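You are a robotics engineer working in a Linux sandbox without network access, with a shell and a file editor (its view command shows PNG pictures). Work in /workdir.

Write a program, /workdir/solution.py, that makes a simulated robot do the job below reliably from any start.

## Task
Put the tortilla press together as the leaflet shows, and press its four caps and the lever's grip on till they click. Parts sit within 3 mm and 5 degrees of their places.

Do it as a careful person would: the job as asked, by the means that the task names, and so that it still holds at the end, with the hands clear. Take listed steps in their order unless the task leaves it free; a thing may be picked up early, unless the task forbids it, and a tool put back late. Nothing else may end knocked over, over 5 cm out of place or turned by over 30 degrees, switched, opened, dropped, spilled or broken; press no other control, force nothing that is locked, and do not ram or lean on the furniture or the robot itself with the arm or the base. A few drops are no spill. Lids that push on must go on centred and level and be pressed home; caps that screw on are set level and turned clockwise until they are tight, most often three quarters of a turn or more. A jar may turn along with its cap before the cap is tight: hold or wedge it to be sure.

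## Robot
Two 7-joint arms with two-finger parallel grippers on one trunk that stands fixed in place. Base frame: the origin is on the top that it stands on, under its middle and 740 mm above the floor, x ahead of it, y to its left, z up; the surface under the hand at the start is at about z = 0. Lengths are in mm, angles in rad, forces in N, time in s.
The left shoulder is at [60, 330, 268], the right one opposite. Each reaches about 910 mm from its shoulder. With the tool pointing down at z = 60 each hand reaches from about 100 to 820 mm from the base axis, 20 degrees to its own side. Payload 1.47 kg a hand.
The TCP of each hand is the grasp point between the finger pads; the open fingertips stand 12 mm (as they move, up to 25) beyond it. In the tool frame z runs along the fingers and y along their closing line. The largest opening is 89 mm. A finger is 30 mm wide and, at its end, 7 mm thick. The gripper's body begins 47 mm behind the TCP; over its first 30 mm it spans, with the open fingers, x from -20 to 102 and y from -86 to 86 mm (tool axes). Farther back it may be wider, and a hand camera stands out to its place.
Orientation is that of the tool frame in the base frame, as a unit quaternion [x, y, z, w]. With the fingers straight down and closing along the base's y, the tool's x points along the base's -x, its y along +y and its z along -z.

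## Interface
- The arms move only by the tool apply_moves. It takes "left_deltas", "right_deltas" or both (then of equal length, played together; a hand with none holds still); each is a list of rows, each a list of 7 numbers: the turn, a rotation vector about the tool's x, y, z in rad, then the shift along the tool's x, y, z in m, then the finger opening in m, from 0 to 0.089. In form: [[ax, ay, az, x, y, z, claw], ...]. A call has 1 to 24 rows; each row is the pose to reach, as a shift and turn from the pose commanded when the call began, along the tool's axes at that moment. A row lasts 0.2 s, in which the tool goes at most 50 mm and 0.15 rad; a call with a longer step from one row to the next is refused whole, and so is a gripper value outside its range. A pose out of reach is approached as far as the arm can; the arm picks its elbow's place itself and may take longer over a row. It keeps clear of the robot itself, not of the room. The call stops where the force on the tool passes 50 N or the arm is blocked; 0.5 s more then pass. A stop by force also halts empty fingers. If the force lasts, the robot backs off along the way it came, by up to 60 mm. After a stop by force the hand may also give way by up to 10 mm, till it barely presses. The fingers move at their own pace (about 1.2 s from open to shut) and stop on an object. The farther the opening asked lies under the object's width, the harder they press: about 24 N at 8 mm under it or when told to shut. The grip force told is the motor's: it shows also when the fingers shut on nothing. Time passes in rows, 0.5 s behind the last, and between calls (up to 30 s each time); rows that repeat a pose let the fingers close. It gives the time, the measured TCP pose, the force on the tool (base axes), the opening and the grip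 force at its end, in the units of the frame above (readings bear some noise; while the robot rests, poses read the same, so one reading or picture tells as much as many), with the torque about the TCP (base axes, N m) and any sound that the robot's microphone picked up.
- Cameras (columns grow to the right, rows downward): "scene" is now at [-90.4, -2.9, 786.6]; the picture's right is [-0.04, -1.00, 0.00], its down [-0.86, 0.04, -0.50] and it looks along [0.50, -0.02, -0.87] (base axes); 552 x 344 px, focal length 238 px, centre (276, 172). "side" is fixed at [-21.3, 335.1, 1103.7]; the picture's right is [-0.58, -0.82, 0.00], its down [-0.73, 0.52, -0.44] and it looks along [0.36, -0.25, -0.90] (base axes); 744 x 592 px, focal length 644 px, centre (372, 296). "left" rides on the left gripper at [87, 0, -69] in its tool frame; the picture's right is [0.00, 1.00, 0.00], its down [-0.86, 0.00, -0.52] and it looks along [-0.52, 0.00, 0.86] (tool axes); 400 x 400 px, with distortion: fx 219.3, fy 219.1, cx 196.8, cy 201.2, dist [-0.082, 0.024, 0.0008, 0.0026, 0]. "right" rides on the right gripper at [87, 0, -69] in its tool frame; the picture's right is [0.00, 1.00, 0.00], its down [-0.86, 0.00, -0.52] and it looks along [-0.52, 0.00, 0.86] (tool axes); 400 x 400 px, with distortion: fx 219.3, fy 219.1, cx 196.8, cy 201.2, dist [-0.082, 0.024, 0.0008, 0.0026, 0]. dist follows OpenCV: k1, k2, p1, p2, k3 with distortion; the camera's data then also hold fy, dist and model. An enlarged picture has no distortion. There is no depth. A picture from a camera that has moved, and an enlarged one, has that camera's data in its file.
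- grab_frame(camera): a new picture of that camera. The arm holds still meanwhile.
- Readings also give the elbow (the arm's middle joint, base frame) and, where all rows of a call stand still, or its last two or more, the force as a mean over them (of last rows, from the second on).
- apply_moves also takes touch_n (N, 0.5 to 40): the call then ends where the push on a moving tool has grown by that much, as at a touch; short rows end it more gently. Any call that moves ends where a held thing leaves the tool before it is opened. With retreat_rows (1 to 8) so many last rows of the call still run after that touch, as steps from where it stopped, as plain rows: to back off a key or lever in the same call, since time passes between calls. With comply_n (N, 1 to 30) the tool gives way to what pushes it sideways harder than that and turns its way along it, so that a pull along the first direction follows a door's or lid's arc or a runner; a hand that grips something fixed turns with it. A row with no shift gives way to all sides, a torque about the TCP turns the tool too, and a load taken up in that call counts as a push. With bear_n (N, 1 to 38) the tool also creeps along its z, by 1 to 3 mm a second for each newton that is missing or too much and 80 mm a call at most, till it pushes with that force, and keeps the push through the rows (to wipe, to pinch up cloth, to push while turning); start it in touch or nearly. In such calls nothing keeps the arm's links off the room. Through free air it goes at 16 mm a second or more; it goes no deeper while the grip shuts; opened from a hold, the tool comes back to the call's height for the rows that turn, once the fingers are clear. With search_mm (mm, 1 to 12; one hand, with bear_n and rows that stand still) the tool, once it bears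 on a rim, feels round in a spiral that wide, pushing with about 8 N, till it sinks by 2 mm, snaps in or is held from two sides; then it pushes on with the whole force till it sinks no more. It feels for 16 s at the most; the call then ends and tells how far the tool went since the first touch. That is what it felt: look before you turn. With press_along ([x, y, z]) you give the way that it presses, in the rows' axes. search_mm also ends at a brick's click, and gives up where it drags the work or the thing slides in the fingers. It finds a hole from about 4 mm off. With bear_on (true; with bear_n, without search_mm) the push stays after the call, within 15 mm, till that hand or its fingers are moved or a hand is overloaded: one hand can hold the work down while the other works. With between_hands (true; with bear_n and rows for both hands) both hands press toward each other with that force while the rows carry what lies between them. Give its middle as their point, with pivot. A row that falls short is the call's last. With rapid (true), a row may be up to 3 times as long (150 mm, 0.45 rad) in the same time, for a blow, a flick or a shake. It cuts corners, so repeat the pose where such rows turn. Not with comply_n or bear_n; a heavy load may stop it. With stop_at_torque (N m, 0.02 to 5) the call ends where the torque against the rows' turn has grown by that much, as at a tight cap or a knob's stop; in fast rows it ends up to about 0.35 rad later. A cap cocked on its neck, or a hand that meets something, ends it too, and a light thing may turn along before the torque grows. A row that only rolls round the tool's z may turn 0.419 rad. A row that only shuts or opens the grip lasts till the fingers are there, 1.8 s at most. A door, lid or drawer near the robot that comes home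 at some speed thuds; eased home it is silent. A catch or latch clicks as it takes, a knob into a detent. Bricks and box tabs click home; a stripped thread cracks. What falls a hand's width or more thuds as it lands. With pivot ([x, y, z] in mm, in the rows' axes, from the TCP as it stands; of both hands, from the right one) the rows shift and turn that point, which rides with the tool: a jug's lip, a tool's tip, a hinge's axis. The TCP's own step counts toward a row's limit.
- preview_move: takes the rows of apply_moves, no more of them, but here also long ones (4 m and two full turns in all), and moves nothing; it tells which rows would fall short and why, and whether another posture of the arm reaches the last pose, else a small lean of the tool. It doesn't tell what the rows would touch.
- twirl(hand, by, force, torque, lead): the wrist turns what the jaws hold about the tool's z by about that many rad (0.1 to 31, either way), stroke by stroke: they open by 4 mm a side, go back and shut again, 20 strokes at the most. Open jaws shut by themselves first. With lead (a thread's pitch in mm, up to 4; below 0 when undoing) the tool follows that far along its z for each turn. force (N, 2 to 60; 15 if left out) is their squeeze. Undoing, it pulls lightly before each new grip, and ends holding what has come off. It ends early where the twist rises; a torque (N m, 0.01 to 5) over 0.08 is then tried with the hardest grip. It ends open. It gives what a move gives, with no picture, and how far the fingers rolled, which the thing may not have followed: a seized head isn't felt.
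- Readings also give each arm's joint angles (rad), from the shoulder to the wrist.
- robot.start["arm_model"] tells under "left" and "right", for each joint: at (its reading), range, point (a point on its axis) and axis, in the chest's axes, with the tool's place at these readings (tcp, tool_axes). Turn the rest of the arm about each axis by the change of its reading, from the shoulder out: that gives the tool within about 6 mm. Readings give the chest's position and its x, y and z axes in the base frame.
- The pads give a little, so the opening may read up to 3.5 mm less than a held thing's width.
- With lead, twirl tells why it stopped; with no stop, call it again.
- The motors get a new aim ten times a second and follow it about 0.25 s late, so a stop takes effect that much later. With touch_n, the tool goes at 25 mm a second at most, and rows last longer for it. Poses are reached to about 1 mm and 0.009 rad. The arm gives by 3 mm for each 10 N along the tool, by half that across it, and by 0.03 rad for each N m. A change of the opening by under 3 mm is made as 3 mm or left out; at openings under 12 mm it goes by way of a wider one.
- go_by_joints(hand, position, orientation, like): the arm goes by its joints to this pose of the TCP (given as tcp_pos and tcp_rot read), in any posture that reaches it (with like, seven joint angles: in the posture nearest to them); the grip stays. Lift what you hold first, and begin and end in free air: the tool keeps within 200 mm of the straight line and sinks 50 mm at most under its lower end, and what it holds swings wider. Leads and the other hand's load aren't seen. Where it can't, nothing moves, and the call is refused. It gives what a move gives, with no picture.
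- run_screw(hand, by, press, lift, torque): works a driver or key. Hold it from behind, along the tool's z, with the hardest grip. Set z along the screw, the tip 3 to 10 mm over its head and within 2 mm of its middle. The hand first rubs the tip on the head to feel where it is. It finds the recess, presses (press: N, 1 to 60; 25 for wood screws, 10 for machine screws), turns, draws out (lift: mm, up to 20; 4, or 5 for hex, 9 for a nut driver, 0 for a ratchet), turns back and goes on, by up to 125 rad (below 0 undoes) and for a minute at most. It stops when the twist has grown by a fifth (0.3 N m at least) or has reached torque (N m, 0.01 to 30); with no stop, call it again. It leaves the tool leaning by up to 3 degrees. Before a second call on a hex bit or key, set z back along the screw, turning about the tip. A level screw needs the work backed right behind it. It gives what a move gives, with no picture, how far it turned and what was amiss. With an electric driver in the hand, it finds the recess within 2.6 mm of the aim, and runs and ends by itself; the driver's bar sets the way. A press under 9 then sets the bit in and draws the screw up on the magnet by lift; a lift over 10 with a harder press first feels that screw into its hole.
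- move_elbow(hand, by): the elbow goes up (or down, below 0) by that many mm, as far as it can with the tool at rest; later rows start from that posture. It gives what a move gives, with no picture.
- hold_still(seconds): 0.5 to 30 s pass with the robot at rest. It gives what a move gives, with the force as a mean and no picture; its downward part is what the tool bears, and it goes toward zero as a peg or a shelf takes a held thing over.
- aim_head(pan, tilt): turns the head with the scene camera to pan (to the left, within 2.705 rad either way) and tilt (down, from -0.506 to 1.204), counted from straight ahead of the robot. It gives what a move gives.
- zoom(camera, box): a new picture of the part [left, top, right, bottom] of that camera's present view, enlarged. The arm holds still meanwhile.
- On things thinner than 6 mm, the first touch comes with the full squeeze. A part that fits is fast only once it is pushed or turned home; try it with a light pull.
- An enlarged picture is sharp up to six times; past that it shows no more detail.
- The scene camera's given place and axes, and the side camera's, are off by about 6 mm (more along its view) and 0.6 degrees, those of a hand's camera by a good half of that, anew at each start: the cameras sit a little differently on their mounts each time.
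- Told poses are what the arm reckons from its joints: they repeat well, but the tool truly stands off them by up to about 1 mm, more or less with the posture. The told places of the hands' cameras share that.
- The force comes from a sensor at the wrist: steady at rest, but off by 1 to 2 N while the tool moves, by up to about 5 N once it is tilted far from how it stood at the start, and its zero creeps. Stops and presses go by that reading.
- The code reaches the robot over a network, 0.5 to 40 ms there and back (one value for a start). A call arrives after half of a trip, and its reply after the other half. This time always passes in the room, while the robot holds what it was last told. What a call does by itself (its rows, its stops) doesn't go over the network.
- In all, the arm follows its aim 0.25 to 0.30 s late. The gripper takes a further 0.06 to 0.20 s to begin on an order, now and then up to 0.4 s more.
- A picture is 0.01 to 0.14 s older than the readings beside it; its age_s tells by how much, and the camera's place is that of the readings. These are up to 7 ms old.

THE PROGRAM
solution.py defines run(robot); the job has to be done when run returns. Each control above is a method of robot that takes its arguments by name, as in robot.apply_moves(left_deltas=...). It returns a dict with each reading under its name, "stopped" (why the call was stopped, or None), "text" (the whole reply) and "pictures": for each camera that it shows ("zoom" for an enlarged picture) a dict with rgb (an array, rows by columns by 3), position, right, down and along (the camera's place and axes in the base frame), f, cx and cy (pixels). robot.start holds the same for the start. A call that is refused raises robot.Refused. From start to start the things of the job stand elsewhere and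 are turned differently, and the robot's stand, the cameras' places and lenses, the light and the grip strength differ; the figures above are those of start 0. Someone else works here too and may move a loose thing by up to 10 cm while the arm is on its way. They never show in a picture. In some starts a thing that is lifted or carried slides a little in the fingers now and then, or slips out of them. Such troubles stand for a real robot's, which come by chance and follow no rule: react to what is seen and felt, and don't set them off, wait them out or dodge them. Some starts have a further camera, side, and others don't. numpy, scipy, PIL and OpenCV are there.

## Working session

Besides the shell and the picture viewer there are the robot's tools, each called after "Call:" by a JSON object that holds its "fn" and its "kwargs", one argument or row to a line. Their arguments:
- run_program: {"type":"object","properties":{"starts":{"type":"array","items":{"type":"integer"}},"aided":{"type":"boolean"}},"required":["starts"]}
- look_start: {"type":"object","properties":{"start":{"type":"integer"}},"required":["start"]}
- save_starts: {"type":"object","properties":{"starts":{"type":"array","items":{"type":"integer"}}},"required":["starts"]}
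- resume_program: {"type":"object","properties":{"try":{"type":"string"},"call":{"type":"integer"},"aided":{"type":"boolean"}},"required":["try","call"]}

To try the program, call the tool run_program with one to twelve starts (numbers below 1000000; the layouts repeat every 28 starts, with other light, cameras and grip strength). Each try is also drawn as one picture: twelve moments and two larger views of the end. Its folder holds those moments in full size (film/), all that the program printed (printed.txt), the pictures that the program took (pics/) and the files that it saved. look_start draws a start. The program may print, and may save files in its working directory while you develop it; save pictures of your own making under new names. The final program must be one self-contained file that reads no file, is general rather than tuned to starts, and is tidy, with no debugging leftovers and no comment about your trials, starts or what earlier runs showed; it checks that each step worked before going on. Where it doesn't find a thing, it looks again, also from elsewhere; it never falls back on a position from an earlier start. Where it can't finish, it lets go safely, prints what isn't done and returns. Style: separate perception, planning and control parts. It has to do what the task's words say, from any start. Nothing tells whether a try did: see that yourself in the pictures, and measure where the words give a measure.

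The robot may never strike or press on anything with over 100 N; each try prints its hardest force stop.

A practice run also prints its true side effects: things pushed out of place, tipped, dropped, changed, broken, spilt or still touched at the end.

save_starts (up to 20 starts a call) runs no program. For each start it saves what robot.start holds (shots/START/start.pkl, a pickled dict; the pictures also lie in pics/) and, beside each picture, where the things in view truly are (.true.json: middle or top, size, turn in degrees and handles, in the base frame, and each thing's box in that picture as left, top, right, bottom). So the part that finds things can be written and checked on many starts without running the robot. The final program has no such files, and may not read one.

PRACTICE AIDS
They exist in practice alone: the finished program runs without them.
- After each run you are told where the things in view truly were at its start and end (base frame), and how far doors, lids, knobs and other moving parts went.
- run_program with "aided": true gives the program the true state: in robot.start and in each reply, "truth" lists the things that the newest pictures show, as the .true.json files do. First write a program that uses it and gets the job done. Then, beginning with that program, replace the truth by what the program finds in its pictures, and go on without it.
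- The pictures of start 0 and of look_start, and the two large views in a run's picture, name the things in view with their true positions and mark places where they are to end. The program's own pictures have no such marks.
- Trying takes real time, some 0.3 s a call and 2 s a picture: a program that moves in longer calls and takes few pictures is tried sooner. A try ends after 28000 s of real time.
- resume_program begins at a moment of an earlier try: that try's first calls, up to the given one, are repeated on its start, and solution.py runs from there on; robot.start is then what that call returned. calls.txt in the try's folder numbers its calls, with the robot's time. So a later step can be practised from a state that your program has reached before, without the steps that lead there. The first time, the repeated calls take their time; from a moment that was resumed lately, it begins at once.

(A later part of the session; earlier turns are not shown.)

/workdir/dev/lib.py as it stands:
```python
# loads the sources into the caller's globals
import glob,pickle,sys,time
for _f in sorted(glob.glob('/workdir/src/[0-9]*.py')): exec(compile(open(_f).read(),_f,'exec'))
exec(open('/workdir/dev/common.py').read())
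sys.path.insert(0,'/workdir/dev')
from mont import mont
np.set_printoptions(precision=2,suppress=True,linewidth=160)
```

```bash
cd /workdir && cat src/4_control.py src/5_scout.py
```

```text
# ======================================================================================
# Control: the robot's calls, and getting about with them
# ======================================================================================

CAMERA_LEAN = rad(31.16)
HAND_FOCAL, HAND_MIDDLE, HAND_PIXELS, HAND_BARREL = 219.3, np.array([196.8, 201.2]), 400, -0.075
GIVE = 0.3      # mm that the arm gives along the tool for each newton


class Setback(Exception):
    """Something did not go as planned; the step may be tried again."""


class Link:
    """Calls the robot, keeps its latest readings, and counts the clicks and pops that it hears."""

    def __init__(self, robot):
        self.robot, self.readings, self.clicks, self.pops = robot, dict(robot.start), 0, 0

    def __call__(self, control, **arguments):
        try:
            reply = getattr(self.robot, control)(**arguments)
        except self.robot.Refused as refusal:
            raise Setback(f"{control} was refused: {refusal}") from refusal
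        self.readings.update(reply)
        heard = str(reply.get("heard"))
        self.clicks += "snap" in heard or "click" in heard
        self.pops += "pop" in heard
        return reply


class Head:
    """The camera on the robot's head."""

    def __init__(self, link):
        self.link, self.correction, self.calibrated = link, np.zeros(6), False

    def look(self):
        """A picture of the whole bench, and enlarged ones that together cover it."""
        self.link("aim_head", pan=0.0, tilt=1.1)
        whole = View(self.link("grab_frame", camera="scene")["pictures"]["scene"])
        tiles = []
        for x, y in itertools.product((190, 450), (-330, 0, 330)):
            pixels = whole.project(Box((x - 160, x + 160), (y - 195, y + 195), (0, 50)).surface(400))
            box = np.clip([pixels.min(0), pixels.max(0)], 0, whole.size).astype(int).ravel()
            tiles.append(View(self.link("zoom", camera="scene", box=box.tolist())["pictures"]["zoom"]))
        return whole.moved(self.correction), [tile.moved(self.correction) for tile in tiles]


class Arm:
    """One arm with its gripper and camera."""

    def __init__(self, link, side):
        self.link, self.side, self.model = link, side, Kinematics(link.readings, side)
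        self.aim, self.claw = self.tool, WIDE_OPEN      # the pose and the opening last asked for
        self.held = None                                # the part between the fingers, in the tool's frame
        self.mount, self.calibrated = pose(CAMERA_PLACE, rot(-Y * CAMERA_LEAN) @ rot(Z * np.pi / 2)), False

    def reading(self, name):
        return np.array(self.link.readings[f"{self.side}_{name}"], float)

    @property
    def tool(self):
        return pose(self.reading("tcp_pos"), Rotation.from_quat(self.reading("tcp_rot")).as_matrix())

    @property
    def joints(self):
        return self.reading("joint angles")

    @property
    def opening(self):
        return float(np.clip(self.reading("grip_width"), 0, WIDE_OPEN))

    def holds(self):
        return self.held is not None and -4.5 < self.opening - held_width(self.held) < 2.5

    def is_at(self, target, mm, turn):
        return norm(twist_between(self.tool, target, ORIGIN) / np.repeat([mm, turn], 3)) < 1

    def rows(self, target, step, rests=0):
        change = inverse(self.aim) @ target
        turn, shift = rotvec(change[:3, :3]), change[:3, 3]
        count = int(np.clip(np.ceil(max(norm(shift) / step, norm(turn) / 0.12)), 1, 24 - rests))
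        shares = np.minimum(np.arange(1, count + rests + 1) / count, 1)
        return {f"{self.side}_deltas": [[*map(float, np.r_[share * turn, share * shift / 1000]), self.claw / 1000]
                                        for share in shares]}

    def reaches(self, target):
        """Whether the arm can go straight to the target from here."""
        return "fall short" not in self.link("preview_move", **self.rows(target, 30))["text"]

    def move(self, target, step=30, rests=0, loaded=False, **options):
        """Goes straight to the target, by at most `step` mm a row; tells why it was stopped, if it was."""
        stopped = self.link("apply_moves", **self.rows(target, step, rests), **options).get("stopped")
        if stopped:
            way, gone = (end[:3, 3] - self.aim[:3, 3] for end in (target, self.tool))
            target = between(self.aim, target, gone @ way / max(way @ way, 1e-6))
        self.aim = target if (loaded and not stopped) or self.is_at(target, 2.0, 0.025) else self.tool
        return stopped

    def glide(self, target, step=30, **options):
        """Goes straight through free air."""
        for _ in range(2):
            stopped = self.move(target, step, **options)
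            if stopped:
                break
            if self.is_at(target, 4, 0.05):
                return
        raise Setback(f"the {self.side} arm did not get through ({stopped or 'out of reach'})")

    def settle(self, target):
        """Goes carefully to a target close by, and corrects the pose once if it is off."""
        self.glide(target, 5, rests=1, touch_n=8)
        error = target[:3, 3] - self.tool[:3, 3]
        if norm(error[:2]) > 0.8:
            self.move(shifted(self.aim, 0.8 * error), rests=1)

    def feel_along(self, shift, step=2, force=5):
        """Goes on by the shift till it touches something; tells whether it did."""
        return bool(self.move(shifted(self.aim, shift), step, touch_n=force))

    def bear(self, direction, most, zero):
        """Presses ever harder till something clicks or the force is reached, giving way to the sides."""
        clicks = self.link.clicks
        for _ in range(16):
            force = self.reading("force") - zero
            push = -force @ direction
            note("bear", force, self.tool[2, 3])
            if self.link.clicks > clicks or push > most - 1.5:
                break
            deeper = GIVE * np.clip(most - push, 3, 6) * direction
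            if self.move(shifted(self.aim, deeper + 0.4 * GIVE * (force + push * direction)), rests=2, loaded=True):
                break

    def sweep(self, joints, target=None, splits=2):
        """Goes by the joints to this posture, in halves if the robot will not go all the way at once."""
        target = self.model.forward(joints)[0] if target is None else target
        quaternion = Rotation.from_matrix(target[:3, :3]).as_quat()
        try:
            reply = self.link("go_by_joints", hand=self.side, position=target[:3, 3].tolist(),
                              orientation=quaternion.tolist(), like=joints.tolist())
        except Setback:
            if not splits:
                raise
            self.sweep((self.joints + joints) / 2, None, splits - 1)
            self.sweep(joints, target, splits - 1)
            return
        self.aim = target if self.is_at(target, 2.0, 0.025) else self.tool
        if reply.get("stopped"):
            raise Setback(f"the {self.side} arm was stopped on its way ({reply['stopped']})")

    def grip(self, opening):
        opening = float(np.clip(opening, 0, WIDE_OPEN))
        if opening != self.claw:
            self.claw = opening
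            self.move(self.aim)

    def look(self, points):
        """An enlarged picture of the points from where the hand is."""
        self.link("hold_still", seconds=0.5)
        tool = self.tool
        own = carry(inverse(tool @ self.mount), points)
        flat = own[:, :2] / np.maximum(own[:, 2:], 20)
        pixels = HAND_MIDDLE + HAND_FOCAL * flat * (1 + HAND_BARREL * np.minimum((flat ** 2).sum(1, keepdims=True), 1))
        low, high = np.clip([pixels.min(0), pixels.max(0)], 0, HAND_PIXELS)
        half = int(np.clip((high - low).max() / 2, 34, HAND_PIXELS / 2 - 1))
        middle = np.clip((low + high) / 2, half, HAND_PIXELS - half).astype(int)
        reply = self.link("zoom", camera=self.side, box=np.r_[middle - half, middle + half].tolist())
        return View(reply["pictures"]["zoom"], tool @ self.mount, [fingers(tool, self.opening)])


class Pilot:
    """Takes the arms about the bench, one at a time, while the other is parked."""

    def __init__(self, link, bench):
        self.bench, self.arms = bench, {side: Arm(link, side) for side in SIDES}

    def other(self, arm):
        return self.arms[SIDES[arm.side == SIDES[0]]]

    def clearance(self, arm, without=None):
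        return Clearance(self.bench, arm, parked(self.other(arm)), without)

    def park(self, *arms):
        for arm in arms or sorted(self.arms.values(), key=lambda arm: self.route(arm, parked(arm).tool) is None):
            if not arm.is_at(parked(arm).tool, 20, 0.2):
                self.go_past(arm, parked(arm).tool)

    def travel(self, arm, goal):
        self.park(self.other(arm))
        self.go_past(arm, goal)

    def route(self, arm, goal):
        return plan_route(Clearance(self.bench, arm, self.other(arm)), arm, goal)

    def go_past(self, arm, goal):
        """Takes the arm to the goal, past the other one as that stands."""
        route = self.route(arm, goal)
        if route is None:
            raise Setback(f"there is no free way for the {arm.side} arm")
        start, end, stops = route
        if start is not arm.aim:
            arm.glide(start, 20)
        for joints in stops[:-1]:
            arm.sweep(joints)
        arm.sweep(stops[-1], end)
        if end is not goal:
            if not arm.reaches(goal):
                raise Setback(f"the {arm.side} arm cannot get down to the place")
            arm.glide(goal, touch_n=10)
# ======================================================================================
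# Finding things with the robot's cameras
# ======================================================================================

PATCH = Shape(Box((-110, 110), (-130, 130), (0, 1)))
PATCHES = [(180, -340), (180, 340), (150, -100), (150, 100), (420, -330), (420, 330), (380, -80), (380, 100)]


def note(*words):
    pass


def about(points, margin):
    """The points, and others that lie the margin away from them."""
    return (points[::3, None] + margin * np.array([X, Y, -X, -Y])).reshape(-1, 3)


class Scout:
    """Keeps the bench's model up to date."""

    def __init__(self, link, bench, pilot):
        self.head, self.bench, self.pilot = Head(link), bench, pilot
        self.doubted = []       # places at which a close look did not find what a survey had seen

    def views_of(self, arm, thing, count, margin, elevations=(66, 48), taken=(), wanted=None):
        """Pictures of the thing from several sides."""
        self.pilot.park(self.pilot.other(arm))
        arm.grip(WIDE_OPEN)
        options = plan_viewpoints(self.pilot.clearance(arm, thing), thing, elevations)
        views, rays = [], [unit(thing.centre - view.eye) for view in taken]
        for _ in range(min(count + 4, len(options))):
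            option = next_viewpoint(options, rays, arm.tool, wanted)
            options = [other for other in options if other is not option]
            try:
                self.pilot.travel(arm, option.tool)
            except Setback as setback:
                note("viewpoint", setback)
                continue
            views.append(arm.look(about(thing.surface, margin)))
            rays.append(option.ray)
            if len(views) == count:
                return views
        raise Setback(f"the {arm.side} camera cannot get at the {thing.kind}")

    def find_furniture(self, overview, views):
        board = find_board(overview, views)
        leaflet = find_leaflet(overview, board.thing)
        note("furniture", board, leaflet)
        self.bench.board = board.thing
        self.bench.fixed = [Thing("stands", board.thing.pose), leaflet.thing]

    def find_base(self, overview, views):
        found = find_large("base", overview, views, self.bench.fixed)
        note("base", found)
        if found.share < 0.2:
            raise Setback("the base is not to be seen")
        return found.thing

    def calibrate_hand(self, arm):
        """Finds how the arm's camera sits on its mount, and the base's pose, from pictures of the base."""
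        base = self.bench.base
        views = self.views_of(arm, base, 4, 20, (72,))
        views += self.views_of(arm, base, 2, 20, (46,), views)
        start = match([base.at(turned(base.pose, Z * turn, base.centre)) for turn in rad(np.arange(-4, 5, 2))],
                      views, grid(27, 27, 0, step=3), 3.0)[0]
        found = fit(start, views, leeway((10, 10, 1), (1, 1, 5)), (), (10, 8, 6, 4, 3, 2, *FINE), all_views=MOUNT_LEEWAY)
        offset = found.offsets.mean(0)
        note("calibrate", found, offset, [round(agreement(found.thing, [view])[0], 2) for view in found.views])
        if min(agreement(found.thing, [view])[0] for view in found.views) < 0.28:
            raise Setback("the base is not where it seemed to be")
        arm.mount, arm.calibrated = arm.mount @ pose(offset[:3], rot(offset[3:])), True
        self.bench.base = found.thing

    def calibrate(self):
        """Finds the base, and by it how the three cameras sit."""
        overview, views = self.head.look()
        self.find_furniture(overview, views)
        seen = self.find_base(overview, views).pose
        self.bench.base = Thing("base", level([*seen[:2, 3], BOARD_TOP], np.arctan2(seen[1, 0], seen[0, 0])))
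        for arm in self.pilot.arms.values():
            self.calibrate_hand(arm)
        self.pilot.park()
        overview, views = self.head.look()
        change = self.bench.base.pose @ inverse(self.find_base(overview, views).pose)
        correction = twist_between(np.eye(4), inverse(overview.pose) @ change @ overview.pose, ORIGIN)
        note("head", correction)
        if norm(correction[:3]) > 40 or norm(correction[3:]) > rad(3):
            raise Setback("the base has moved")
        self.head.correction, self.head.calibrated = correction, True
        overview, views = overview.moved(correction), [view.moved(correction) for view in views]
        self.find_furniture(overview, views)
        return overview, views

    def follow_base(self, overview, views):
        """Checks that the base stands where it stood, and finds it again if not."""
        base, *parts = self.bench.press()
        found = track(base, seeing(views, base), LEVEL, parts + self.bench.loose, grid(8, 8, 0, step=1), each_view=FIXED)
        note("follow base", found, found.thing.centre - base.centre)
        if found.share < 0.35:
            seen = self.find_base(overview, views)
            found = best_of([found, track(seen, seeing(views, seen), ABOUT_LEVEL, parts, grid(3, 3, 0, step=1))])
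        if norm(found.thing.surface - base.surface, axis=1).max() > 2:
            self.bench.base = found.thing
            free = [arm for arm in self.pilot.arms.values() if not arm.held]
            self.calibrate_hand(min(free, key=lambda arm: norm(arm.tool[:3, 3] - found.thing.centre)))
            self.pilot.park()

    def survey(self, wanted):
        """Finds the wanted numbers of loose parts: from the head, and with the hands where some are missing."""
        self.pilot.park()
        if self.head.calibrated:
            overview, views = self.head.look()
            self.follow_base(overview, views)
        else:
            overview, views = self.calibrate()
        known = self.bench.loose
        self.bench.loose = [thing for thing in known if self.bench.is_on_press(thing)]
        for kind in LARGE:
            if wanted[kind] and all(thing.kind != kind for thing in self.bench.loose):
                others = self.bench.fixed + self.bench.press()
                found = best_of([find_large(kind, overview, views, others)] + [
                    track(old, seeing(views, old), FREE, others, grid(4, 4, 0, step=1))
                    for old in known if old.kind == kind and seeing(views, old)])
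                note("large", found)
                self.bench.loose += [found.thing] if found.thing else []
        missing = self.collect(views, wanted)
        for x, y in PATCHES:
            if missing:
                missing = self.collect(self.patch_views(Thing("bench", level([x, y, 10]), PATCH)), wanted)

    def patch_views(self, patch):
        for arm in sorted(self.pilot.arms.values(), key=lambda arm: norm(parked(arm).tool[:3, 3] - patch.centre)):
            try:
                return [] if arm.held else self.views_of(arm, patch, 1, 50, (75, 55))
            except Setback as setback:
                note("patch", setback)
        return []

    def collect(self, views, wanted):
        """Adds the small parts that the views show to the bench; tells how many are still missing."""
        missing = 0
        for kind in ("cap", "pin", "block", "grip"):
            count = wanted[kind] - sum(thing.kind == kind for thing in self.bench.loose)
            found = find_small(kind, count, views, self.bench.things() + [MAST_FOOT], self.doubted) if count > 0 else []
            self.bench.loose += found
            missing += count - len(found)
        return missing

    def examine(self, arm, guess):
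        """The pose of a loose part from close by, and the views that show it."""
        others, large = self.bench.things(guess), guess.kind in LARGE
        views = self.views_of(arm, guess, 2, 26)
        found = recognise(guess, views, others, (24, 24, 24) if large else (16, 16, 12))
        note("examine", found)
        if guess.kind in ("cap", "grip") and abs(found.thing.axis[2]) < 0.6 and found.share > 0.3:
            for end in (1, -1):
                views += self.views_of(arm, guess, 1, 26, wanted=unit(end * found.thing.axis * [1, 1, 0] - Z))
            found = recognise(found.thing, views, others, (4, 4, 4))
            note("examine ends", found)
        self.bench.loose.remove(guess)
        if found.share < (0.33 if large else 0.45):
            self.doubted.append(guess.centre)
            raise Setback(f"the {guess.kind} is not where it seemed to be")
        self.bench.loose.append(found.thing)
        return found
```

```bash
cd /workdir && cat dev/build.py dev/hooks.py dev/sim.py
```

```text
import glob,sys
src='\n\n\n'.join(open(f).read().strip('\n') for f in sorted(glob.glob('/workdir/src/[0-9]*.py')))+'\n'
a=sys.argv[1:]
if a and a[0]=='final':
    import re,ast
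    tree=ast.parse(src); drop=set()
    for n in ast.walk(tree):
        if isinstance(n,ast.Expr) and isinstance(n.value,ast.Call) and getattr(n.value.func,'id','')=='note': drop|=set(range(n.lineno,n.end_lineno+1))
        if isinstance(n,ast.FunctionDef) and n.name=='note': drop|=set(range(n.lineno,n.end_lineno+3))
    src=''.join(l for i,l in enumerate(src.splitlines(True),1) if i not in drop)
else:
    src+='\nAIDED_SURVEY=%s; VERBOSE=%s; SAVE=%s\n'%('aided' in a,'verbose' in a,'nosave' not in a)+open('/workdir/dev/common.py').read()+open('/workdir/dev/hooks.py').read()
    for f in a:
        if f.endswith('.py'): src+='\n'+open(f).read()
compile(src,'solution.py','exec')
open('/workdir/solution.py','w').write(src); print(len(src.splitlines()),'lines')
# ---------------- development hooks ----------------
import pickle, time, traceback
np.set_printoptions(precision=1, suppress=True, linewidth=200)
DEV = dict(n=0, job=None)
def _fmt(w):
    if isinstance(w, Fit) and w.thing is None: return 'NOTHING'
    if isinstance(w, Fit): return '[%s sh %.2f sc %.0f]' % (tell(w.thing), w.share, w.score)
    if isinstance(w, Thing): return tell(w)
    if isinstance(w, Transfer): return 'cost %.1f %s pick %s lean %.0f place %s lean %.0f open %.0f' % (w.cost, w.side, w.pick[:3,3], np.degrees(angle(w.pick[:3,2],-Z)), w.place[:3,3], np.degrees(angle(w.place[:3,2],-Z)), w.opening)
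    if isinstance(w, np.ndarray) and w.shape == (6,): return '%s%s' % (w[:3], np.degrees(w[3:]))
    if isinstance(w, float): return '%.2f' % w
    if isinstance(w, str) and 'as much as was asked' in w: return 'TOUCH'
    return str(w)[:110]
LOG = open('log.txt', 'w', buffering=1)
def note(*words):
    j = DEV['job']; line = 't%.0f c%d v%d ' % (j.link.readings['t'], DEV.get('calls', 0), DEV['n']) + ' '.join(_fmt(w) for w in words)
    LOG.write(line + '\n')
    if VERBOSE or words[0] == 'SETBACK': print(line[:150])
    for w in words:
        if isinstance(w, Fit) and SAVE and w.thing:
            DEV['k'] = DEV.get('k', 0) + 1
            im = np.hstack([draw(v, [w.thing], scale=400 / v.rgb.shape[0]) for v in w.views[:4]])
            cv2.imwrite('fit%03d_v%d_%s.jpg' % (DEV['k'], DEV['n'], words[0].replace(' ', '_')), im)
_call = Link.__call__
def _logged(self, control, **a):
    r = _call(self, control, **a); DEV['calls'] = DEV.get('calls', 0) + 1
    extra = {k: v for k, v in r.items() if 'sound' in k or 'heard' in k}
    if r.get('stopped') and 'as much as was asked' not in r['stopped'] or extra: note('  !', control, r.get('stopped'), extra)
    if control == 'preview_move' and 'every row' not in r['text']: LOG.write(r['text'][:400] + '\n')
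    if 'truth' in r and r['truth']: DEV['truth'] = r['truth']
    CALLS.write('%d %s %s\n' % (DEV['calls'], control, ' | '.join(r['text'].split('\n'))[:1500]))
    if control == 'zoom': DEV['pic'] = r['pictures']['zoom']
    return r
CALLS = open('replies.txt', 'w', buffering=1)
Link.__call__ = _logged
_look = Arm.look
def _saving(self, points):
    v = _look(self, points); DEV['n'] += 1
    if SAVE: pickle.dump(dict(pic=DEV['pic'], pose=v.pose, tool=self.tool, opening=self.opening, side=self.side, truth=DEV.get('truth')), open('v%03d.pkl' % DEV['n'], 'wb'))
    return v
Arm.look = _saving
_hlook = Head.look
def _hsaving(self):
    w, t = _hlook(self); DEV['h'] = DEV.get('h', 0) + 1
    if SAVE: pickle.dump([dict(rgb=v.rgb.astype('u1'), position=v.eye, right=v.pose[:3,0], down=v.pose[:3,1], along=v.pose[:3,2], f=v.focal, cx=v.middle[0]+.5, cy=v.middle[1]+.5) for v in [w] + t], open('h%03d.pkl' % DEV['h'], 'wb'))
    return w, t
Head.look = _hsaving
_adv = Job.advance
def _saving_state(self, step):
    _dump(self); return _adv(self, step)
def _dump(j):
    T = lambda t: (t.kind, t.pose)
    b = j.bench
    if b.base: pickle.dump(dict(base=T(b.base), board=T(b.board), fixed=[T(t) for t in b.fixed], loose=[T(t) for t in b.loose], fitted={k: T(t) for k, t in b.fitted.items()}, mounts={s: a.mount for s, a in j.pilot.arms.items()}, head=j.scout.head.correction, held={s: a.held and T(a.held) for s, a in j.pilot.arms.items()}, aim={s: a.aim for s, a in j.pilot.arms.items()}, claw={s: a.claw for s, a in j.pilot.arms.items()}, readings={k: v for k, v in j.link.readings.items() if k not in ('pictures', 'truth')}, barred=j.hands.barred), open('state%04d.pkl' % DEV.get('calls', 0), 'wb'))
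Job.advance = _saving_state
_pn = Job.plan_next
def _pn2(self, step, part):
    _dump(self); t0 = time.process_time(); r = _pn(self, step, part)
    if time.process_time() - t0 > 10: note('slow plan', time.process_time() - t0)
    return r
Job.plan_next = _pn2
def run(robot):
    job = DEV['job'] = Job(robot)
    try: main(job)
    except Exception: print(traceback.format_exc()[-400:]); LOG.write(traceback.format_exc())
def main(job): job.do(); note('END', job.faults, 'cpu', time.process_time())
def restore(job, path):
    d=pickle.load(open(path,'rb')); b=job.bench; T=lambda x:x and Thing(*x)
    b.base,b.board,b.fixed,b.loose,b.fitted=T(d['base']),T(d['board']),list(map(T,d['fixed'])),list(map(T,d['loose'])),{k:T(v) for k,v in d['fitted'].items()}
    for s,a in job.pilot.arms.items(): a.mount,a.held,a.calibrated=d['mounts'][s],T(d['held'][s]),True; a.claw=d['claw'][s]
    job.scout.head.correction,job.scout.head.calibrated=d['head'],True; job.surveyed=True
    return d
# kinematic dry run of the planner on saved starts (no pictures)
exec(open('/workdir/dev/lib.py').read())
import json,os
def setup(n):
    d=pickle.load(open(f'/workdir/shots/{n}/start.pkl','rb'))
    class R: start=d; Refused=KeyError
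    job=Job(R); rows=[l for l in open('/workdir/dev/tab.txt').read().split('--- ')[1:] if l.split()[0]==str(n)][0].split('\n')[1:]
    import re
    b=job.bench; job.tilts=[]
    for l in rows:
        if not l.strip(): continue
        name=l[:18].strip(); v=[float(x) for x in re.findall(r'-?\d+\.?\d*',l[18:])]
        t=from_truth(dict(name=name,centre=v[:3],yaw=v[6])); t.tilt=v[7]
        if t.kind in ROUND and v[7]>80: t=t.at(turned(t.pose,t.pose[:3,0]*rad(v[7])*(1 if n!=2 else -1),t.centre))
        if t.kind=='board': b.board=t
        elif t.kind=='leaflet': b.fixed.append(t)
        elif t.kind=='base': b.base=t
        else: b.loose.append(t)
    b.fixed.append(Thing('stands',b.board.pose))
    return job
def load_state(path):
    d=pickle.load(open(path,'rb'))
    class R: start=d['readings']; Refused=KeyError
    job=Job(R); b=job.bench; T=lambda x:x and Thing(*x)
    b.base,b.board,b.fixed,b.loose,b.fitted=T(d['base']),T(d['board']),list(map(T,d['fixed'])),list(map(T,d['loose'])),{k:T(v) for k,v in d['fitted'].items()}
    for s,a in job.pilot.arms.items(): a.mount,a.held,a.aim,a.claw=d['mounts'][s],T(d['held'][s]),d['aim'][s],d['claw'][s]
    job.hands.barred=d['barred']
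    return job
def teleport(arm,tool,opening=None):
    r=arm.link.readings; s=arm.side; r[s+'_tcp_pos']=tool[:3,3]; r[s+'_tcp_rot']=Rotation.from_matrix(tool[:3,:3]).as_quat(); r[s+'_joint angles']=arm.model.solve(tool); arm.aim=tool
    if opening is not None: r[s+'_grip_width']=opening
def hop(job,arm,goal,tag,out):
    if plan_route(job.pilot.clearance(arm),arm,goal) is None: out.append('NOROUTE-'+tag)
    teleport(arm,goal)
if __name__=='__main__':
  cv2.setNumThreads(1)
  for n in sys.argv[1:]:
    job=setup(int(n)) if n.isdigit() else load_state(n); b=job.bench; out=[]; t0=time.time()
    for step in STEPS[:int(os.environ.get('NS',9))]:
      for k in range(7):
        gs=[t for t in b.loose if t.kind==step.kind]
        if not gs: out.append(step.kind+':missing'); break
        g=min(gs,key=lambda t:norm(t.centre-job.seat(step)[:3,3]))
        part,tr,st=job.plan_next(step,g)
        if not tr: out.append('%s:NONE%s'%(step.kind,g.centre[:2].round())); b.loose.remove(g); break
        out.append('%s%s%s%.0f/%.0f/%.0f'%(part.kind[:3],':' if st else '>',tr.side[0],tr.cost,np.degrees(angle(tr.pick[:3,2],-Z)),np.degrees(angle(tr.place[:3,2],-Z))))
        arm=job.arm=job.pilot.arms[tr.side]; [teleport(a,parked(a).tool,89) for a in job.pilot.arms.values()]
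        vp=plan_viewpoints(job.pilot.clearance(arm,part),part,(66,48))
        if len(vp)<2: out.append('NOVIEW')
        else: hop(job,arm,vp[0].tool,'view',out)
        teleport(arm,arm.aim,tr.opening); hop(job,arm,shifted(tr.pick,55*outward(tr.pick)),'pick',out)
        b.loose.remove(part); arm.held=part.at(inverse(tr.pick)@tr.part.pose); teleport(arm,shifted(tr.pick,40*outward(tr.pick)),held_width(arm.held))
        hop(job,arm,shifted(tr.place,Z*(step.entry-step.drop+HOVER if st else 30)),'place',out)
        new=part.at(tr.place@arm.held.pose); arm.held=None
        if st: break
        tl=np.degrees(angle(new.axis,Z)); want=0 if tl<50 else 90 if tl<135 else 180
        if new.kind in ROUND and abs(tl-want)>5:
            low=new.surface[:,2].min(); new=new.at(turned(new.pose,unit(np.cross(Z,new.axis))*rad(want-tl),new.centre)); new=new.at(shifted(new.pose,Z*(low-new.surface[:,2].min())))
        out[-1]+='(%.0f@%.0f,%.0f)'%(tl,*new.centre[:2]); b.loose.append(new)
      if step.push:
        P=Thing(step.kind,job.seat(step)); b.loose.append(P); sp=[P.pose@pose(Z*P.shape.high[2])]
        if step.anchor=='lever': sp.insert(0,job.anchor(step).pose@pose(BRACE))
        pl=next(filter(None,(plan_presses(b,list(job.pilot.arms.values()),sp,[],l) for l in rad([0,18,30]))),None); b.loose.remove(P)
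        out.append('P'+(''.join(a.side[0]+'%.0f'%np.degrees(angle(t[:3,2],-Z)) for a,t in pl) if pl else 'NONE'))
      b.fitted[step.name]=Thing(step.kind,inverse(b.base.pose)@job.seat(step))
    print(n,' '.join(out),'%.0fs'%(time.time()-t0),flush=True)
```

```bash
cd /workdir && cat src/1_geometry.py src/2_perception.py | wc -c; cat src/2_perception.py
```

```text
34751
# ======================================================================================
# Perception: laying the shapes over the edges in pictures
# ======================================================================================

DIRECTIONS = 12     # edge directions told apart in a coarse search
CHANCE = 0.4        # share of an outline that meets some edge anywhere

# A tint is the pair log(red / green), log(green / blue). The parts' tints are told less that of the bench's wood.
WOOD_TINT, GREY = np.array([0.15, 0.14]), [(-0.18, -0.22)]
TINTS = {"pin": [(0.05, 0.5)], "cap": [(0.3, 0.2)], "block": [(-0.57, 0.04)], "lever": [(0.5, -0.15), (0.2, -0.2)],
         "grip": GREY, "leaf": GREY, "base": GREY}
LIKE_IN_TINT = {"grip": ("base", "leaf", "lever", "mast"), "cap": ("lever", "stands")}

BENCH_TOP = Box((20, 660), (-600, 600), (-1, 150))      # the space in which parts are looked for
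PLAN_PIXEL = 3.0
# How the large parts lie: the height of the foot, and the height over it and the width of the coloured face.
LYING = {"base": (12, 38, 100), "leaf": (22, 7, 100), "lever": (20, 14, 16)}


class View:
    """An enlarged picture, its camera's pose, and the robot's own parts that stand before it."""

    def __init__(self, picture, frame=None, screens=()):
        axes = np.column_stack([picture[name] for name in ("right", "down", "along")])
        self.pose = pose(picture["position"], rot(rotvec(axes))) if frame is None else frame
        self.rgb, self.screens = np.asarray(picture["rgb"], np.float32), list(screens)
        self.focal, self.middle = picture["f"], np.array([picture["cx"], picture["cy"]]) - 0.5
        self.size, self.slopes = np.array(self.rgb.shape[1::-1]), slopes(self.rgb, 1.0)

    @property
    def eye(self):
        return self.pose[:3, 3]

    def moved(self, twist):
        """The same picture, with its camera shifted and turned along its own axes."""
        view = copy.copy(self)
        view.pose = self.pose @ pose(twist[:3], rot(twist[3:]))
        return view

    def shrunk(self, shrink):
        return cv2.resize(self.rgb, None, fx=1 / shrink, fy=1 / shrink, interpolation=cv2.INTER_AREA)

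    def depth(self, points):
        return (points - self.eye) @ self.pose[:3, 2]

    def project(self, points):
        own = carry(inverse(self.pose), points)
        return self.focal * own[..., :2] / np.maximum(own[..., 2:], 1) + self.middle

    def shows(self, points, border=3):
        pixels = self.project(points)
        return ((pixels > border) & (pixels < self.size - 1 - border)).all(-1)

    def on_level(self, pixels, height):
        """The points at this height that the pixels show."""
        flat = (np.asarray(pixels) - self.middle) / self.focal
        rays = np.concatenate([flat, np.ones_like(flat[..., :1])], -1) @ self.pose[:3, :3].T
        return self.eye + rays * (height - self.eye[2]) / rays[..., 2:]


def sample(image, pixels):
    pixels = np.asarray(pixels, np.float32)
    return cv2.remap(image, pixels[..., 0], pixels[..., 1], cv2.INTER_LINEAR, borderMode=cv2.BORDER_REPLICATE)


def slopes(rgb, blur):
    """Each colour's slope along the rows and down the columns, in units of the picture's grain."""
    smooth = cv2.GaussianBlur(rgb, (0, 0), blur)
    light = np.sqrt(cv2.GaussianBlur(rgb.mean(2), (0, 0), 6)[..., None] + 15)
    grey = smooth.mean(2, keepdims=True)
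    tinted = grey + 2 * (smooth - grey)
    both = np.array([cv2.Sobel(tinted, -1, *order) / light for order in ((1, 0), (0, 1))])
    return both / max(np.median(np.sqrt((both ** 2).sum((0, 3)))), 0.25)


def edge_strength(by_column, by_row, cosine, sine):
    """How much steeper the picture is across a direction than along it."""
    across, along = by_column * cosine + by_row * sine, by_row * cosine - by_column * sine
    return np.sqrt(across ** 2 @ np.ones(3)) - np.sqrt(along ** 2 @ np.ones(3))


def belief(strength):
    square = np.maximum(strength, 0) ** 2
    return square / (square + 4)


class Outline:
    """The points of a thing's edges that a view should show, and the edges' normals in the picture."""

    def __init__(self, thing, view, others=(), step=1.0):
        self.view, self.step = view, max(step, min(thing.shape.radius / 20, 3.0))
        eye, solids = carry(inverse(thing.pose), view.eye), thing.shape.solids
        edges = [(np.full(len(points), index), points, directions) for index, solid in enumerate(solids)
                 for points, directions in solid.edges(eye, self.step)]
        owner, own, directions = (np.concatenate(column) for column in zip(*edges))
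        points = carry(thing.pose, own)
        seen = view.shows(points)
        for index, solid in enumerate(solids):
            seen &= (owner == index) | ~blocked(solid, eye, own, -0.2)
        for screen, margin in [(other, -0.5) for other in others] + [(own_part, 1.5) for own_part in view.screens]:
            seen[seen] = ~screen.hides(view.eye, points[seen], margin)
        self.points, self.pixels = points[seen], view.project(points[seen])
        self.across = unit(np.cross(self.points - view.eye, directions[seen] @ thing.pose[:3, :3].T) + 1e-9)
        normals = self.across @ view.pose[:3, :2]
        self.normals = unit(normals)
        self.mm_per_pixel = view.depth(self.points) / view.focal * norm(normals, axis=1)

    def find_edges(self, reach):
        """For each point, how many mm off the best edge within reach lies, and the belief in it."""
        if not len(self.points):
            return np.zeros(0), np.zeros(0)
        count = int(np.ceil(reach / np.median(self.mm_per_pixel))) + 1
        ticks = np.arange(-count, count + 1)
        lines = self.pixels[:, None] + ticks[:, None] * self.normals[:, None]
        along = 1.5 * self.normals[:, None, ::-1] * [1, -1]
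        by_column, by_row = (sum(sample(slope, lines + side * along) for side in (-1, 0, 1)) / 3
                             for slope in self.view.slopes)
        strength = edge_strength(by_column, by_row, *self.normals.T[:, :, None, None])
        before, here, after = strength[:, :-2], strength[:, 1:-1], strength[:, 2:]
        peaks = np.where((here >= before) & (here > after), np.maximum(here, 0), 0)
        best = np.argmax(np.sqrt(peaks) * np.exp(-(ticks[1:-1] / count) ** 2), axis=1)
        before, here, after, peak = (column[np.arange(len(best)), best] for column in (before, here, after, peaks))
        fraction = np.clip((after - before) / np.maximum(2 * (2 * here - before - after), 1e-6), -0.5, 0.5)
        return (ticks[1:-1][best] + fraction) * self.mm_per_pixel, belief(peak)


def twist_between(start, end, pivot):
    """The shift of the pivot (a point of the frames) and the turn that lead from start to end."""
    return np.r_[carry(end, pivot) - carry(start, pivot), rotvec(end[:3, :3] @ start[:3, :3].T)]


def twisted(frame, twist, pivot):
    return shifted(turned(frame, twist[3:], carry(frame, pivot)), twist[:3])


def leeway(shifts, turns, axes=np.eye(3)):
    """The covariance of a pose that may be off by these mm along and degrees about the axes."""
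    both = np.kron(np.eye(2), axes)
    return both @ np.diag(np.r_[np.broadcast_to(shifts, 3), rad(np.broadcast_to(turns, 3))] ** 2) @ both.T


FREE = leeway(10, 20)
LEVEL = leeway((15, 15, 0.5), (0.2, 0.2, 4))
ABOUT_LEVEL = leeway((15, 15, 10), (0.6, 0.6, 4))
FIXED = leeway(0.001, 0.001)
POSTURE_LEEWAY = leeway(0.3, 0.06)
MOUNT_LEEWAY = leeway((3, 3, 5), 0.5)
FINE = (2.5, 1.5, 1.0, 0.7, 0.7)

Fit = collections.namedtuple("Fit", "thing views share score offsets")
NOTHING = Fit(None, [], 0.0, -np.inf, None)


def narrowing(reach):
    """Reaches for a fit that starts this far off."""
    return (*np.geomspace(reach, 1.5, 2 + int(reach / 2)), *FINE[2:])


def best_of(fits):
    return max(fits, key=lambda found: found.score, default=NOTHING)


def edge_equations(outline, reach, pivot):
    """The outline's misses, their weights, and how they change with a twist of the thing and of the camera."""
    misses, beliefs = outline.find_edges(reach)
    own, across = carry(inverse(outline.view.pose), outline.points), outline.across @ outline.view.pose[:3, :3]
    by_thing = np.c_[outline.across, np.cross(outline.points - pivot, outline.across)]
    return misses, beliefs ** 2 * outline.step, by_thing, -np.c_[across, np.cross(own, across)]


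def robust_step(misses, weights, slope, scale, prior, off):
    """The change that best explains the misses, leaving out those far over the scale."""
    step = np.zeros(len(off))
    for width in scale * np.array([2, 1.5, 1, 1, 1, 1]):
        weighted = slope.T * weights / (1 + ((misses - slope @ step) / width) ** 2) ** 2
        step = np.linalg.solve(weighted @ slope + prior, weighted @ misses - prior @ off)
    return step


def fit(guess, views, unsure=FREE, others=(), reaches=FINE, each_view=POSTURE_LEEWAY, all_views=FIXED, start=None):
    """Moves the guess, from the start if there is one, till its outline lies on the edges in the views.
    The cameras give a little too: each by itself, as the arm's reckoning errs, and all alike, as their mount does."""
    count, pivot = len(views), guess.shape.centre
    cameras = np.kron(np.eye(count), each_view) + np.kron(np.ones((count, count)), all_views)
    prior = np.linalg.inv(block_diag(unsure, cameras))
    thing, moved, offsets = start or guess, views, np.zeros((count, 6))
    for reach in reaches:
        misses, weights, by_thing, by_camera = zip(*[
            edge_equations(Outline(thing, view, others), reach, thing.centre) for view in moved])
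        step = robust_step(np.concatenate(misses), np.concatenate(weights),
                           np.c_[np.vstack(by_thing), block_diag(*by_camera)], 0.4 * reach, prior,
                           np.r_[twist_between(guess.pose, thing.pose, pivot), offsets.ravel()])
        thing = thing.at(twisted(thing.pose, step[:6], pivot))
        offsets = offsets + step[6:].reshape(count, 6)
        moved = [view.moved(offset) for view, offset in zip(views, offsets)]
    return Fit(thing, moved, *agreement(thing, moved, others), offsets)


def agreement(thing, views, others=(), within=0.5):
    """The share of the thing's outline that lies on edges, and by how many mm that beats chance."""
    found = length = 0.0
    for view in views:
        outline = Outline(thing, view, others)
        misses, beliefs = outline.find_edges(1.5 * within)
        found += outline.step * (beliefs * np.exp(-(misses / within) ** 4)).sum()
        length += outline.step * len(beliefs)
    return found / max(length, 20), found - CHANCE * length


def edge_maps(view, shrink):
    """For each direction, the belief in an edge at or beside each pixel of the shrunk picture."""
    by_column, by_row = slopes(view.shrunk(shrink), 0.6)
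    maps = [belief(edge_strength(by_column, by_row, np.cos(turn), np.sin(turn)) / 1.5)
            for turn in circle(DIRECTIONS) / 2]
    return np.array([0.3 * own + 0.7 * cv2.dilate(own, np.ones((3, 3))) - CHANCE for own in maps], np.float32)


def match(guesses, views, shifts, grain, others=()):
    """Tries each guess at each of the shifts, with pixels `grain` mm wide.
    Gives the guesses, each at its best shift, and the best of them first."""
    centre, scores = guesses[0].centre, np.zeros((len(guesses), len(shifts)))
    for view in views:
        shrink = max(1.0, round(grain * view.focal / view.depth(centre), 1))
        moves = np.round((view.project(centre + shifts) - view.project(centre)) / shrink).astype(int)
        pad = np.abs(moves).max() + 1
        maps = np.pad(edge_maps(view, shrink), ((0, 0), (pad, pad), (pad, pad)))
        moves, move_of_shift = np.unique(moves[:, 1] * maps.shape[2] + moves[:, 0], return_inverse=True)
        for index, guess in enumerate(guesses):
            outline = Outline(guess, view, others, grain)
            columns, rows = ((outline.pixels + 0.5) / shrink).astype(int).T + pad
            turns = np.round(np.arctan2(*outline.normals.T[::-1]) / np.pi * DIRECTIONS).astype(int) % DIRECTIONS
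            places = np.ravel_multi_index((turns, rows, columns), maps.shape)
            scores[index] += maps.ravel()[places[:, None] + moves].sum(0)[move_of_shift]
    return [guesses[index].at(shifted(guesses[index].pose, shifts[scores[index].argmax()]))
            for index in np.argsort(-scores.max(1))]


def grid(*reaches, step):
    """Shifts along x, y and z, up to the reaches either way."""
    ticks = [np.arange(-round(reach / step), round(reach / step) + 1) * step for reach in reaches]
    return np.stack(np.meshgrid(*ticks), -1).reshape(-1, 3).astype(float)


@functools.lru_cache(maxsize=None)
def orientations(kind):
    """The ways a part of this kind may lie, closely enough spaced to start a fit from."""
    if kind in ROUND:
        return [rot(heading(turn) * tilt) for tilt in rad(np.arange(0, 181, 15))
                for turn in circle(max(1, int(round(24 * np.sin(tilt)))))]
    leans = [(0, 0), (0, 12), (0, -12), (25, 0), (-25, 0), (45, 0)] if kind == "block" else [(0, 0)]
    yaws = circle(90)[:45] if kind == "block" else circle(120)
    return [rot(Z * yaw) @ rot(Y * rad(pitch)) @ rot(X * rad(roll)) for yaw in yaws for roll, pitch in leans]


def track(guess, views, unsure, others, shifts, **cameras):
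    """The best fit of a thing that is turned about as guessed, but may be off by any of the shifts."""
    starts = [guess, *match([guess], views, shifts, 0.8, others)]
    return best_of(fit(guess, views, unsure, others, start=start, **cameras) for start in starts)


def align(guess, views, reach, degrees, others=()):
    """The guess, shifted and turned on its level by up to so much, where it best matches the views."""
    turns = rad(np.arange(-degrees, degrees + 0.1, 0.5))
    guesses = [guess.at(turned(guess.pose, Z * turn, guess.centre)) for turn in turns]
    return match(guesses, views, grid(reach, reach, 0, step=1.5), 1.5, others)[0]


def recognise(guess, views, others, reach=(16, 16, 12), unsure=FREE, **cameras):
    """The best fit of a thing that lies any way round, with its middle near that of the guess."""
    centre, grain = guess.shape.centre, max(1.0, guess.shape.radius / 45)
    guesses = [guess.at(pose(guess.centre - turn @ centre, turn)) for turn in orientations(guess.kind)]
    unlike, along = [], 2 if guess.kind in ROUND else 0
    for option in match(guesses, views, grid(*reach, step=grain), grain, others)[:40]:
        if len(unlike) < 7 and all(angle(option.pose[:3, along], other.pose[:3, along]) > 0.3 for other in unlike):
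            unlike.append(option)
    if grain > 1.5:
        unlike = [align(option, views, 2.5 * grain, 3, others) for option in unlike[:4]]
    best = best_of(fit(option, views, unsure, others, narrowing(3), **cameras) for option in [guess] + unlike)
    return track(best.thing, views, unsure, others, grid(*np.minimum(reach, (5, 5, 3)), step=0.8), **cameras)


def find_in_hand(held, tool, view, others):
    """The best fit of a held part, which may have slid and turned between the pads."""
    guess, axes = held.at(tool @ held.pose), tool[:3, :3]
    guesses = [guess.at(turned(guess.pose, turn * axes[:, 1], carry(tool, 15 * Z))) for turn in rad(np.arange(-30, 31, 2))]
    starts = [guess, *match(guesses, [view], grid(10, 0, 14, step=0.8) @ axes.T, 0.8, others)[:3]]
    unsure = leeway((1.2, 0.3, 3), (0.7, 5, 0.7), axes)
    return best_of(fit(guess, [view], unsure, others, each_view=FIXED, start=start) for start in starts)


def seeing(views, thing):
    return [view for view in views if view.shows(thing.surface).mean() > 0.2]


def from_above(view, height):
    """The view as it would look from far over the bench, for what lies at this height."""
    far, columns, rows = 1e5, *((BENCH_TOP.high - BENCH_TOP.low)[:2] / PLAN_PIXEL).astype(int)
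    eye = (BENCH_TOP.low + BENCH_TOP.high) / 2 * [1, 1, 0] + (far + height) * Z
    camera = dict(position=eye, right=X, down=-Y, along=-Z, f=far / PLAN_PIXEL, cx=columns / 2, cy=rows / 2)
    points = View(dict(camera, rgb=np.zeros((rows, columns, 3)))).on_level(np.indices((columns, rows)).T, height)
    return View(dict(camera, rgb=sample(view.rgb, view.project(points))))


def tints_of(rgb):
    """Each pixel's tint less that of the wood in the picture, and whether it is about as warm as wood."""
    tints = -np.diff(np.log(cv2.GaussianBlur(rgb, (0, 0), 0.7) + 4), axis=2)
    wooden = norm(tints - WOOD_TINT, axis=2) < 0.18
    return tints - (np.median(tints[wooden], axis=0) if wooden.mean() > 0.1 else WOOD_TINT), wooden


def find_board(overview, views):
    """The board is the stretch of its size that is yellower than the bench."""
    plan = from_above(overview, BOARD_TOP)
    tints, wooden = tints_of(plan.rgb)
    yellower = wooden * np.clip((tints[..., 1] - tints[..., 0] - 0.04) / 0.04, -1, 1)
    size = ((SHAPES["board"].high - SHAPES["board"].low)[:2] / PLAN_PIXEL).astype(int)
    middle = plan.on_level(cv2.minMaxLoc(cv2.blur(yellower, size.tolist()))[3], 0)
    return fit(align(Thing("board", level(middle)), views, 15, 6), views, LEVEL, (), narrowing(4), each_view=FIXED)


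def find_leaflet(overview, board):
    """The leaflet leans somewhere behind the board."""
    guesses = [Thing("leaflet", board.pose @ level([185, y, 0], yaw) @ pose(ORIGIN, rot(Y * LEAFLET_LEAN)))
               for y in range(-450, 451, 30) for yaw in rad([-4, -2, 0, 2, 4])]
    start = match(guesses, [overview], grid(28, 16, 0, step=4), 4.0)[0]
    return fit(start, [overview], LEVEL, (), narrowing(6), each_view=FIXED)


def likeness(rgb, kind):
    """How like this kind's colour each pixel is, from 0 to 1."""
    ratios = (tints_of(rgb)[0] @ [1, 1j])[..., None] / (np.array(TINTS[kind]) @ [1, 1j])
    along, aside = ratios.real, ratios.imag
    return (np.clip(2.5 * along - 0.8, 0, 1) * np.exp(-(aside / (0.45 * np.maximum(along, 0.7))) ** 4)).max(-1)


def find_large(kind, overview, views, others):
    """The base, the leaf or the lever, lying about level anywhere on the bench."""
    foot, face, width = LYING[kind]
    plan = from_above(overview, foot + face)
    shifts = grid(*(BENCH_TOP.high - BENCH_TOP.low)[:2] / 2 - 60, 0, step=6)
    middle = plan.eye * [1, 1, 0] + foot * Z
    points = middle + face * Z + shifts
    coloured = sample(cv2.GaussianBlur(likeness(plan.rgb, kind), (0, 0), width / PLAN_PIXEL / 4), plan.project(points[None]))
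    shifts = shifts[(coloured[0] > 0.4) & ~np.any([other.hides(overview.eye, points, 15) for other in others], axis=0)]
    guesses = [Thing(kind, level(middle, yaw) @ pose(-SHAPES[kind].centre * [1, 1, 0])) for yaw in circle(72)]
    starts = []
    for option in match(guesses, [plan], shifts, 6.0)[:12] if len(shifts) else []:
        if len(starts) < 3 and seeing(views, option) and all(norm(option.centre - old.centre) > 30 for old in starts):
            starts.append(option)
    return best_of(recognise(start, seeing(views, start), others, (24, 24, 0), ABOUT_LEVEL, each_view=FIXED)
                   for start in starts)


def colour_spots(view, kind):
    """The pixels at which the view shows a patch of this kind's size and colour, each with its plainness."""
    radius, shrink = int(SHAPES[kind].radius * 0.6), max(1.0, 2.0 * view.focal * -view.pose[2, 2] / view.eye[2])
    like = likeness(view.shrunk(shrink), kind)
    plainness = cv2.GaussianBlur(like, (0, 0), radius / 3.5) - cv2.GaussianBlur(like, (0, 0), radius)
    peaks = (plainness == cv2.dilate(plainness, np.ones((radius | 1, radius | 1)))) & (plainness > 0.28)
    return [(plainness[row, column], (np.array([column, row]) + 0.5) * shrink - 0.5)
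            for row, column in np.argwhere(peaks)]


def landing(view, pixel, things, height):
    """The first point on the pixel's ray that lies this high over the bench or over a thing on it."""
    points = np.array([view.on_level(pixel, height + under) for under in range(110, -1, -1)])
    landed = np.any([thing.distance(points - height * Z) < 0 for thing in things], axis=0)
    return points[landed.argmax() if landed.any() else -1]


def find_small(kind, count, views, things, doubted=()):
    """Up to so many small parts of this kind that the views show besides the known things.
    Spots near the doubted places are tried last."""
    shape, spots, found = SHAPES[kind], [], []
    for view in views:
        for plainness, pixel in colour_spots(view, kind):
            place = landing(view, pixel, things, (shape.high[2] - shape.low[2]) / 2)
            spots.append((plainness - 0.3 * sum(norm(place - old) < 25 for old in doubted), view, pixel, place))
    for _, view, pixel, place in sorted(spots, key=lambda spot: -spot[0]):
        alike = [thing for thing in things + found if thing.kind in (kind, "leaflet", *LIKE_IN_TINT.get(kind, ()))]
        if len(found) >= count or BENCH_TOP.distance(place[None])[0] > 0 or any(
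                thing.hides(view.eye, view.on_level([pixel], 0), 3)[0] for thing in alike + view.screens):
            continue
        seen = recognise(Thing(kind, pose(place - shape.centre)), [view], things, np.array([0.7, 0.7, 0]) * shape.radius,
                         leeway((10, 10, 1), 20))
        note("spot", _, seen)
        if seen.share > 0.25 and all(norm(seen.thing.centre - thing.centre) > 22 for thing in found):
            found.append(seen.thing)
    return found
```

```bash
cd /workdir && export OMP_NUM_THREADS=1 OPENBLAS_NUM_THREADS=1 && python dev/build.py && timeout 500 python dev/sim.py 8 1 0
```

```text
2077 lines
8 pin:r2/0/0 Pr0 lea:r0/0/0 cap:r-0/0/0 Pr0 cap:r0/0/0 Pr0 blo:r1/0/0 lev:r1/0/0 cap:r2/0/0 Pr0 cap:l1/0/0 Pl0 gri:r0/0/0 Pr0l0 15s
1 pin:r3/0/0 Pr0 lea:l-0/0/0 cap:r3/15/15 Pr0 cap:r3/15/15 Pr0 blo:r2/0/0 lev:r1/0/0 cap:r-0/0/0 Pr0 cap:r0/0/0 Pr0 gri:r-0/0/0 Pr0l0 13s
0 pin>l4/30/30(0@232,112) pin:l2/0/0 Pl0 lea:l-0/0/0 cap:l0/0/0 Pl0 cap:l-0/0/0 Pl0 blo:r1/0/0 lev:r-0/0/0 cap:r0/0/0 Pr0 cap:l3/15/15 Pl0 gri:r-0/0/0 Pl18r0 18s
```

Call:
{"fn": "run_program", "kwargs": {
  "starts": [1,0],
  "aided": true
}}

```text
start 1: the program ran to its end; ended at 1195 s after 932 calls; force stops 0; side effects: none; picture: runs/021_start1/film.png
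truly, at the start (base frame, mm): press base middle [372.0, 79.0, 61.0], turned -90.0 degrees; thickness pin middle [161.0, 25.0, 14.0], turned 64.0 degrees; press leaf middle [383.0, 318.0, 31.0], turned 0.0 degrees; wear block middle [333.0, -257.0, 11.0], turned -24.0 degrees; press lever middle [369.0, -120.0, 36.0], turned 0.0 degrees; post cap middle [226.0, -42.0, 19.0], turned 65.0 degrees; post cap middle [175.0, 75.0, 7.0], turned 120.0 degrees; post cap middle [237.0, 284.0, 19.0], turned -142.0 degrees; post cap middle [145.0, 181.0, 7.0], turned -169.0 degrees; lever grip middle [499.0, 116.0, 30.0], turned -179.0 degrees; press board middle [352.0, 92.0, 14.0], turned -90.0 degrees; leaflet middle [622.0, 382.0, 133.0], turned -90.0 degrees
truly, at the end (base frame, mm): press base middle [372.0, 80.0, 61.0], turned -90.0 degrees; thickness pin middle [373.0, -3.0, 43.0], turned 107.0 degrees; press leaf middle [374.0, 92.0, 65.0], turned -90.0 degrees; wear block middle [374.0, 84.0, 74.0], turned 90.0 degrees; press lever middle [373.0, 91.0, 101.0], turned -90.0 degrees; post cap middle [402.0, -27.0, 108.0], turned -24.0 degrees; post cap middle [342.0, -27.0, 108.0], turned 38.0 degrees; post cap middle [412.0, 186.0, 76.0], turned 173.0 degrees; post cap middle [332.0, 186.0, 76.0], turned 26.0 degrees; lever grip middle [499.0, 116.0, 30.0], turned -179.0 degrees
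t1133 c775 v112 SETBACK the right camera cannot get at the grip
t1139 c784 v112 SETBACK the right camera cannot get at the grip
t1142 c792 v112 SETBACK the right camera cannot get at the grip
t1145 c800 v112 SETBACK the right camera cannot get at the grip
t1148 c808 v112 SETBACK the right camera cannot get at the grip
t1151 c816 v112 SETBACK the right camera cannot get at the grip
t1154 c824 v112 SETBACK the right camera cannot get at the grip
t1158 c832 v112 SETBACK the right camera cannot get at the grip
t1161 c840 v112 SETBACK the right camera cannot get at the grip
t1164 c848 v112 SETBACK the right camera cannot get at the grip
t1167 c856 v112 SETBACK the right camera cannot get at the grip
t1170 c864 v112 SETBACK the right camera cannot get at the grip
t1173 c872 v112 SETBACK the right camera cannot get at the grip
t1176 c880 v112 SETBACK the right camera cannot get at the grip
t1179 c888 v112 SETBACK the right camera cannot get at the grip
t1182 c896 v112 SETBACK the right camera cannot get at the grip
t1185 c904 v112 SETBACK the right camera cannot get at the grip
t1188 c912 v112 SETBACK the right camera cannot get at the grip
t1192 c920 v112 SETBACK the right camera cannot get at the grip
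t1195 c928 v112 SETBACK the right camera cannot get at the grip
Not done: grip (the right camera cannot get at the grip)

start 0: the program ran to its end; ended at 774 s after 536 calls; force stops 0; side effects: none; picture: runs/021_start0/film.png
truly, at the start (base frame, mm): press base middle [411.0, -41.0, 61.0], turned 5.0 degrees; thickness pin middle [188.0, -326.0, 14.0], turned -86.0 degrees; press leaf middle [383.0, 218.0, 31.0], turned 0.0 degrees; wear block middle [311.0, -346.0, 11.0], turned -164.0 degrees; press lever middle [369.0, -220.0, 36.0], turned 0.0 degrees; post cap middle [171.0, -214.0, 7.0], turned -81.0 degrees; post cap middle [202.0, -149.0, 19.0], turned -109.0 degrees; post cap middle [173.0, -62.0, 7.0], turned 99.0 degrees; post cap middle [169.0, 59.0, 7.0], turned 119.0 degrees; lever grip middle [385.0, -386.0, 18.0], turned -17.0 degrees; press board middle [352.0, -8.0, 14.0], turned -90.0 degrees; leaflet middle [631.0, 336.0, 133.0], turned -90.0 degrees
truly, at the end (base frame, mm): press base middle [411.0, -41.0, 61.0], turned 5.0 degrees; thickness pin middle [494.0, -35.0, 42.0], turned 54.0 degrees; press leaf middle [401.0, -41.0, 65.0], turned 5.0 degrees; wear block middle [410.0, -40.0, 74.0], turned -176.0 degrees; press lever middle [401.0, -41.0, 101.0], turned 5.0 degrees; post cap middle [521.0, -62.0, 108.0], turned 136.0 degrees; post cap middle [310.0, -89.0, 76.0], turned 141.0 degrees; post cap middle [303.0, -10.0, 76.0], turned -136.0 degrees; post cap middle [516.0, -2.0, 108.0], turned -116.0 degrees; lever grip middle [290.0, -50.0, 117.0], turned 62.0 degrees
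t500 c347 v53 SETBACK there is no way to take the lever
The press is put together.
```

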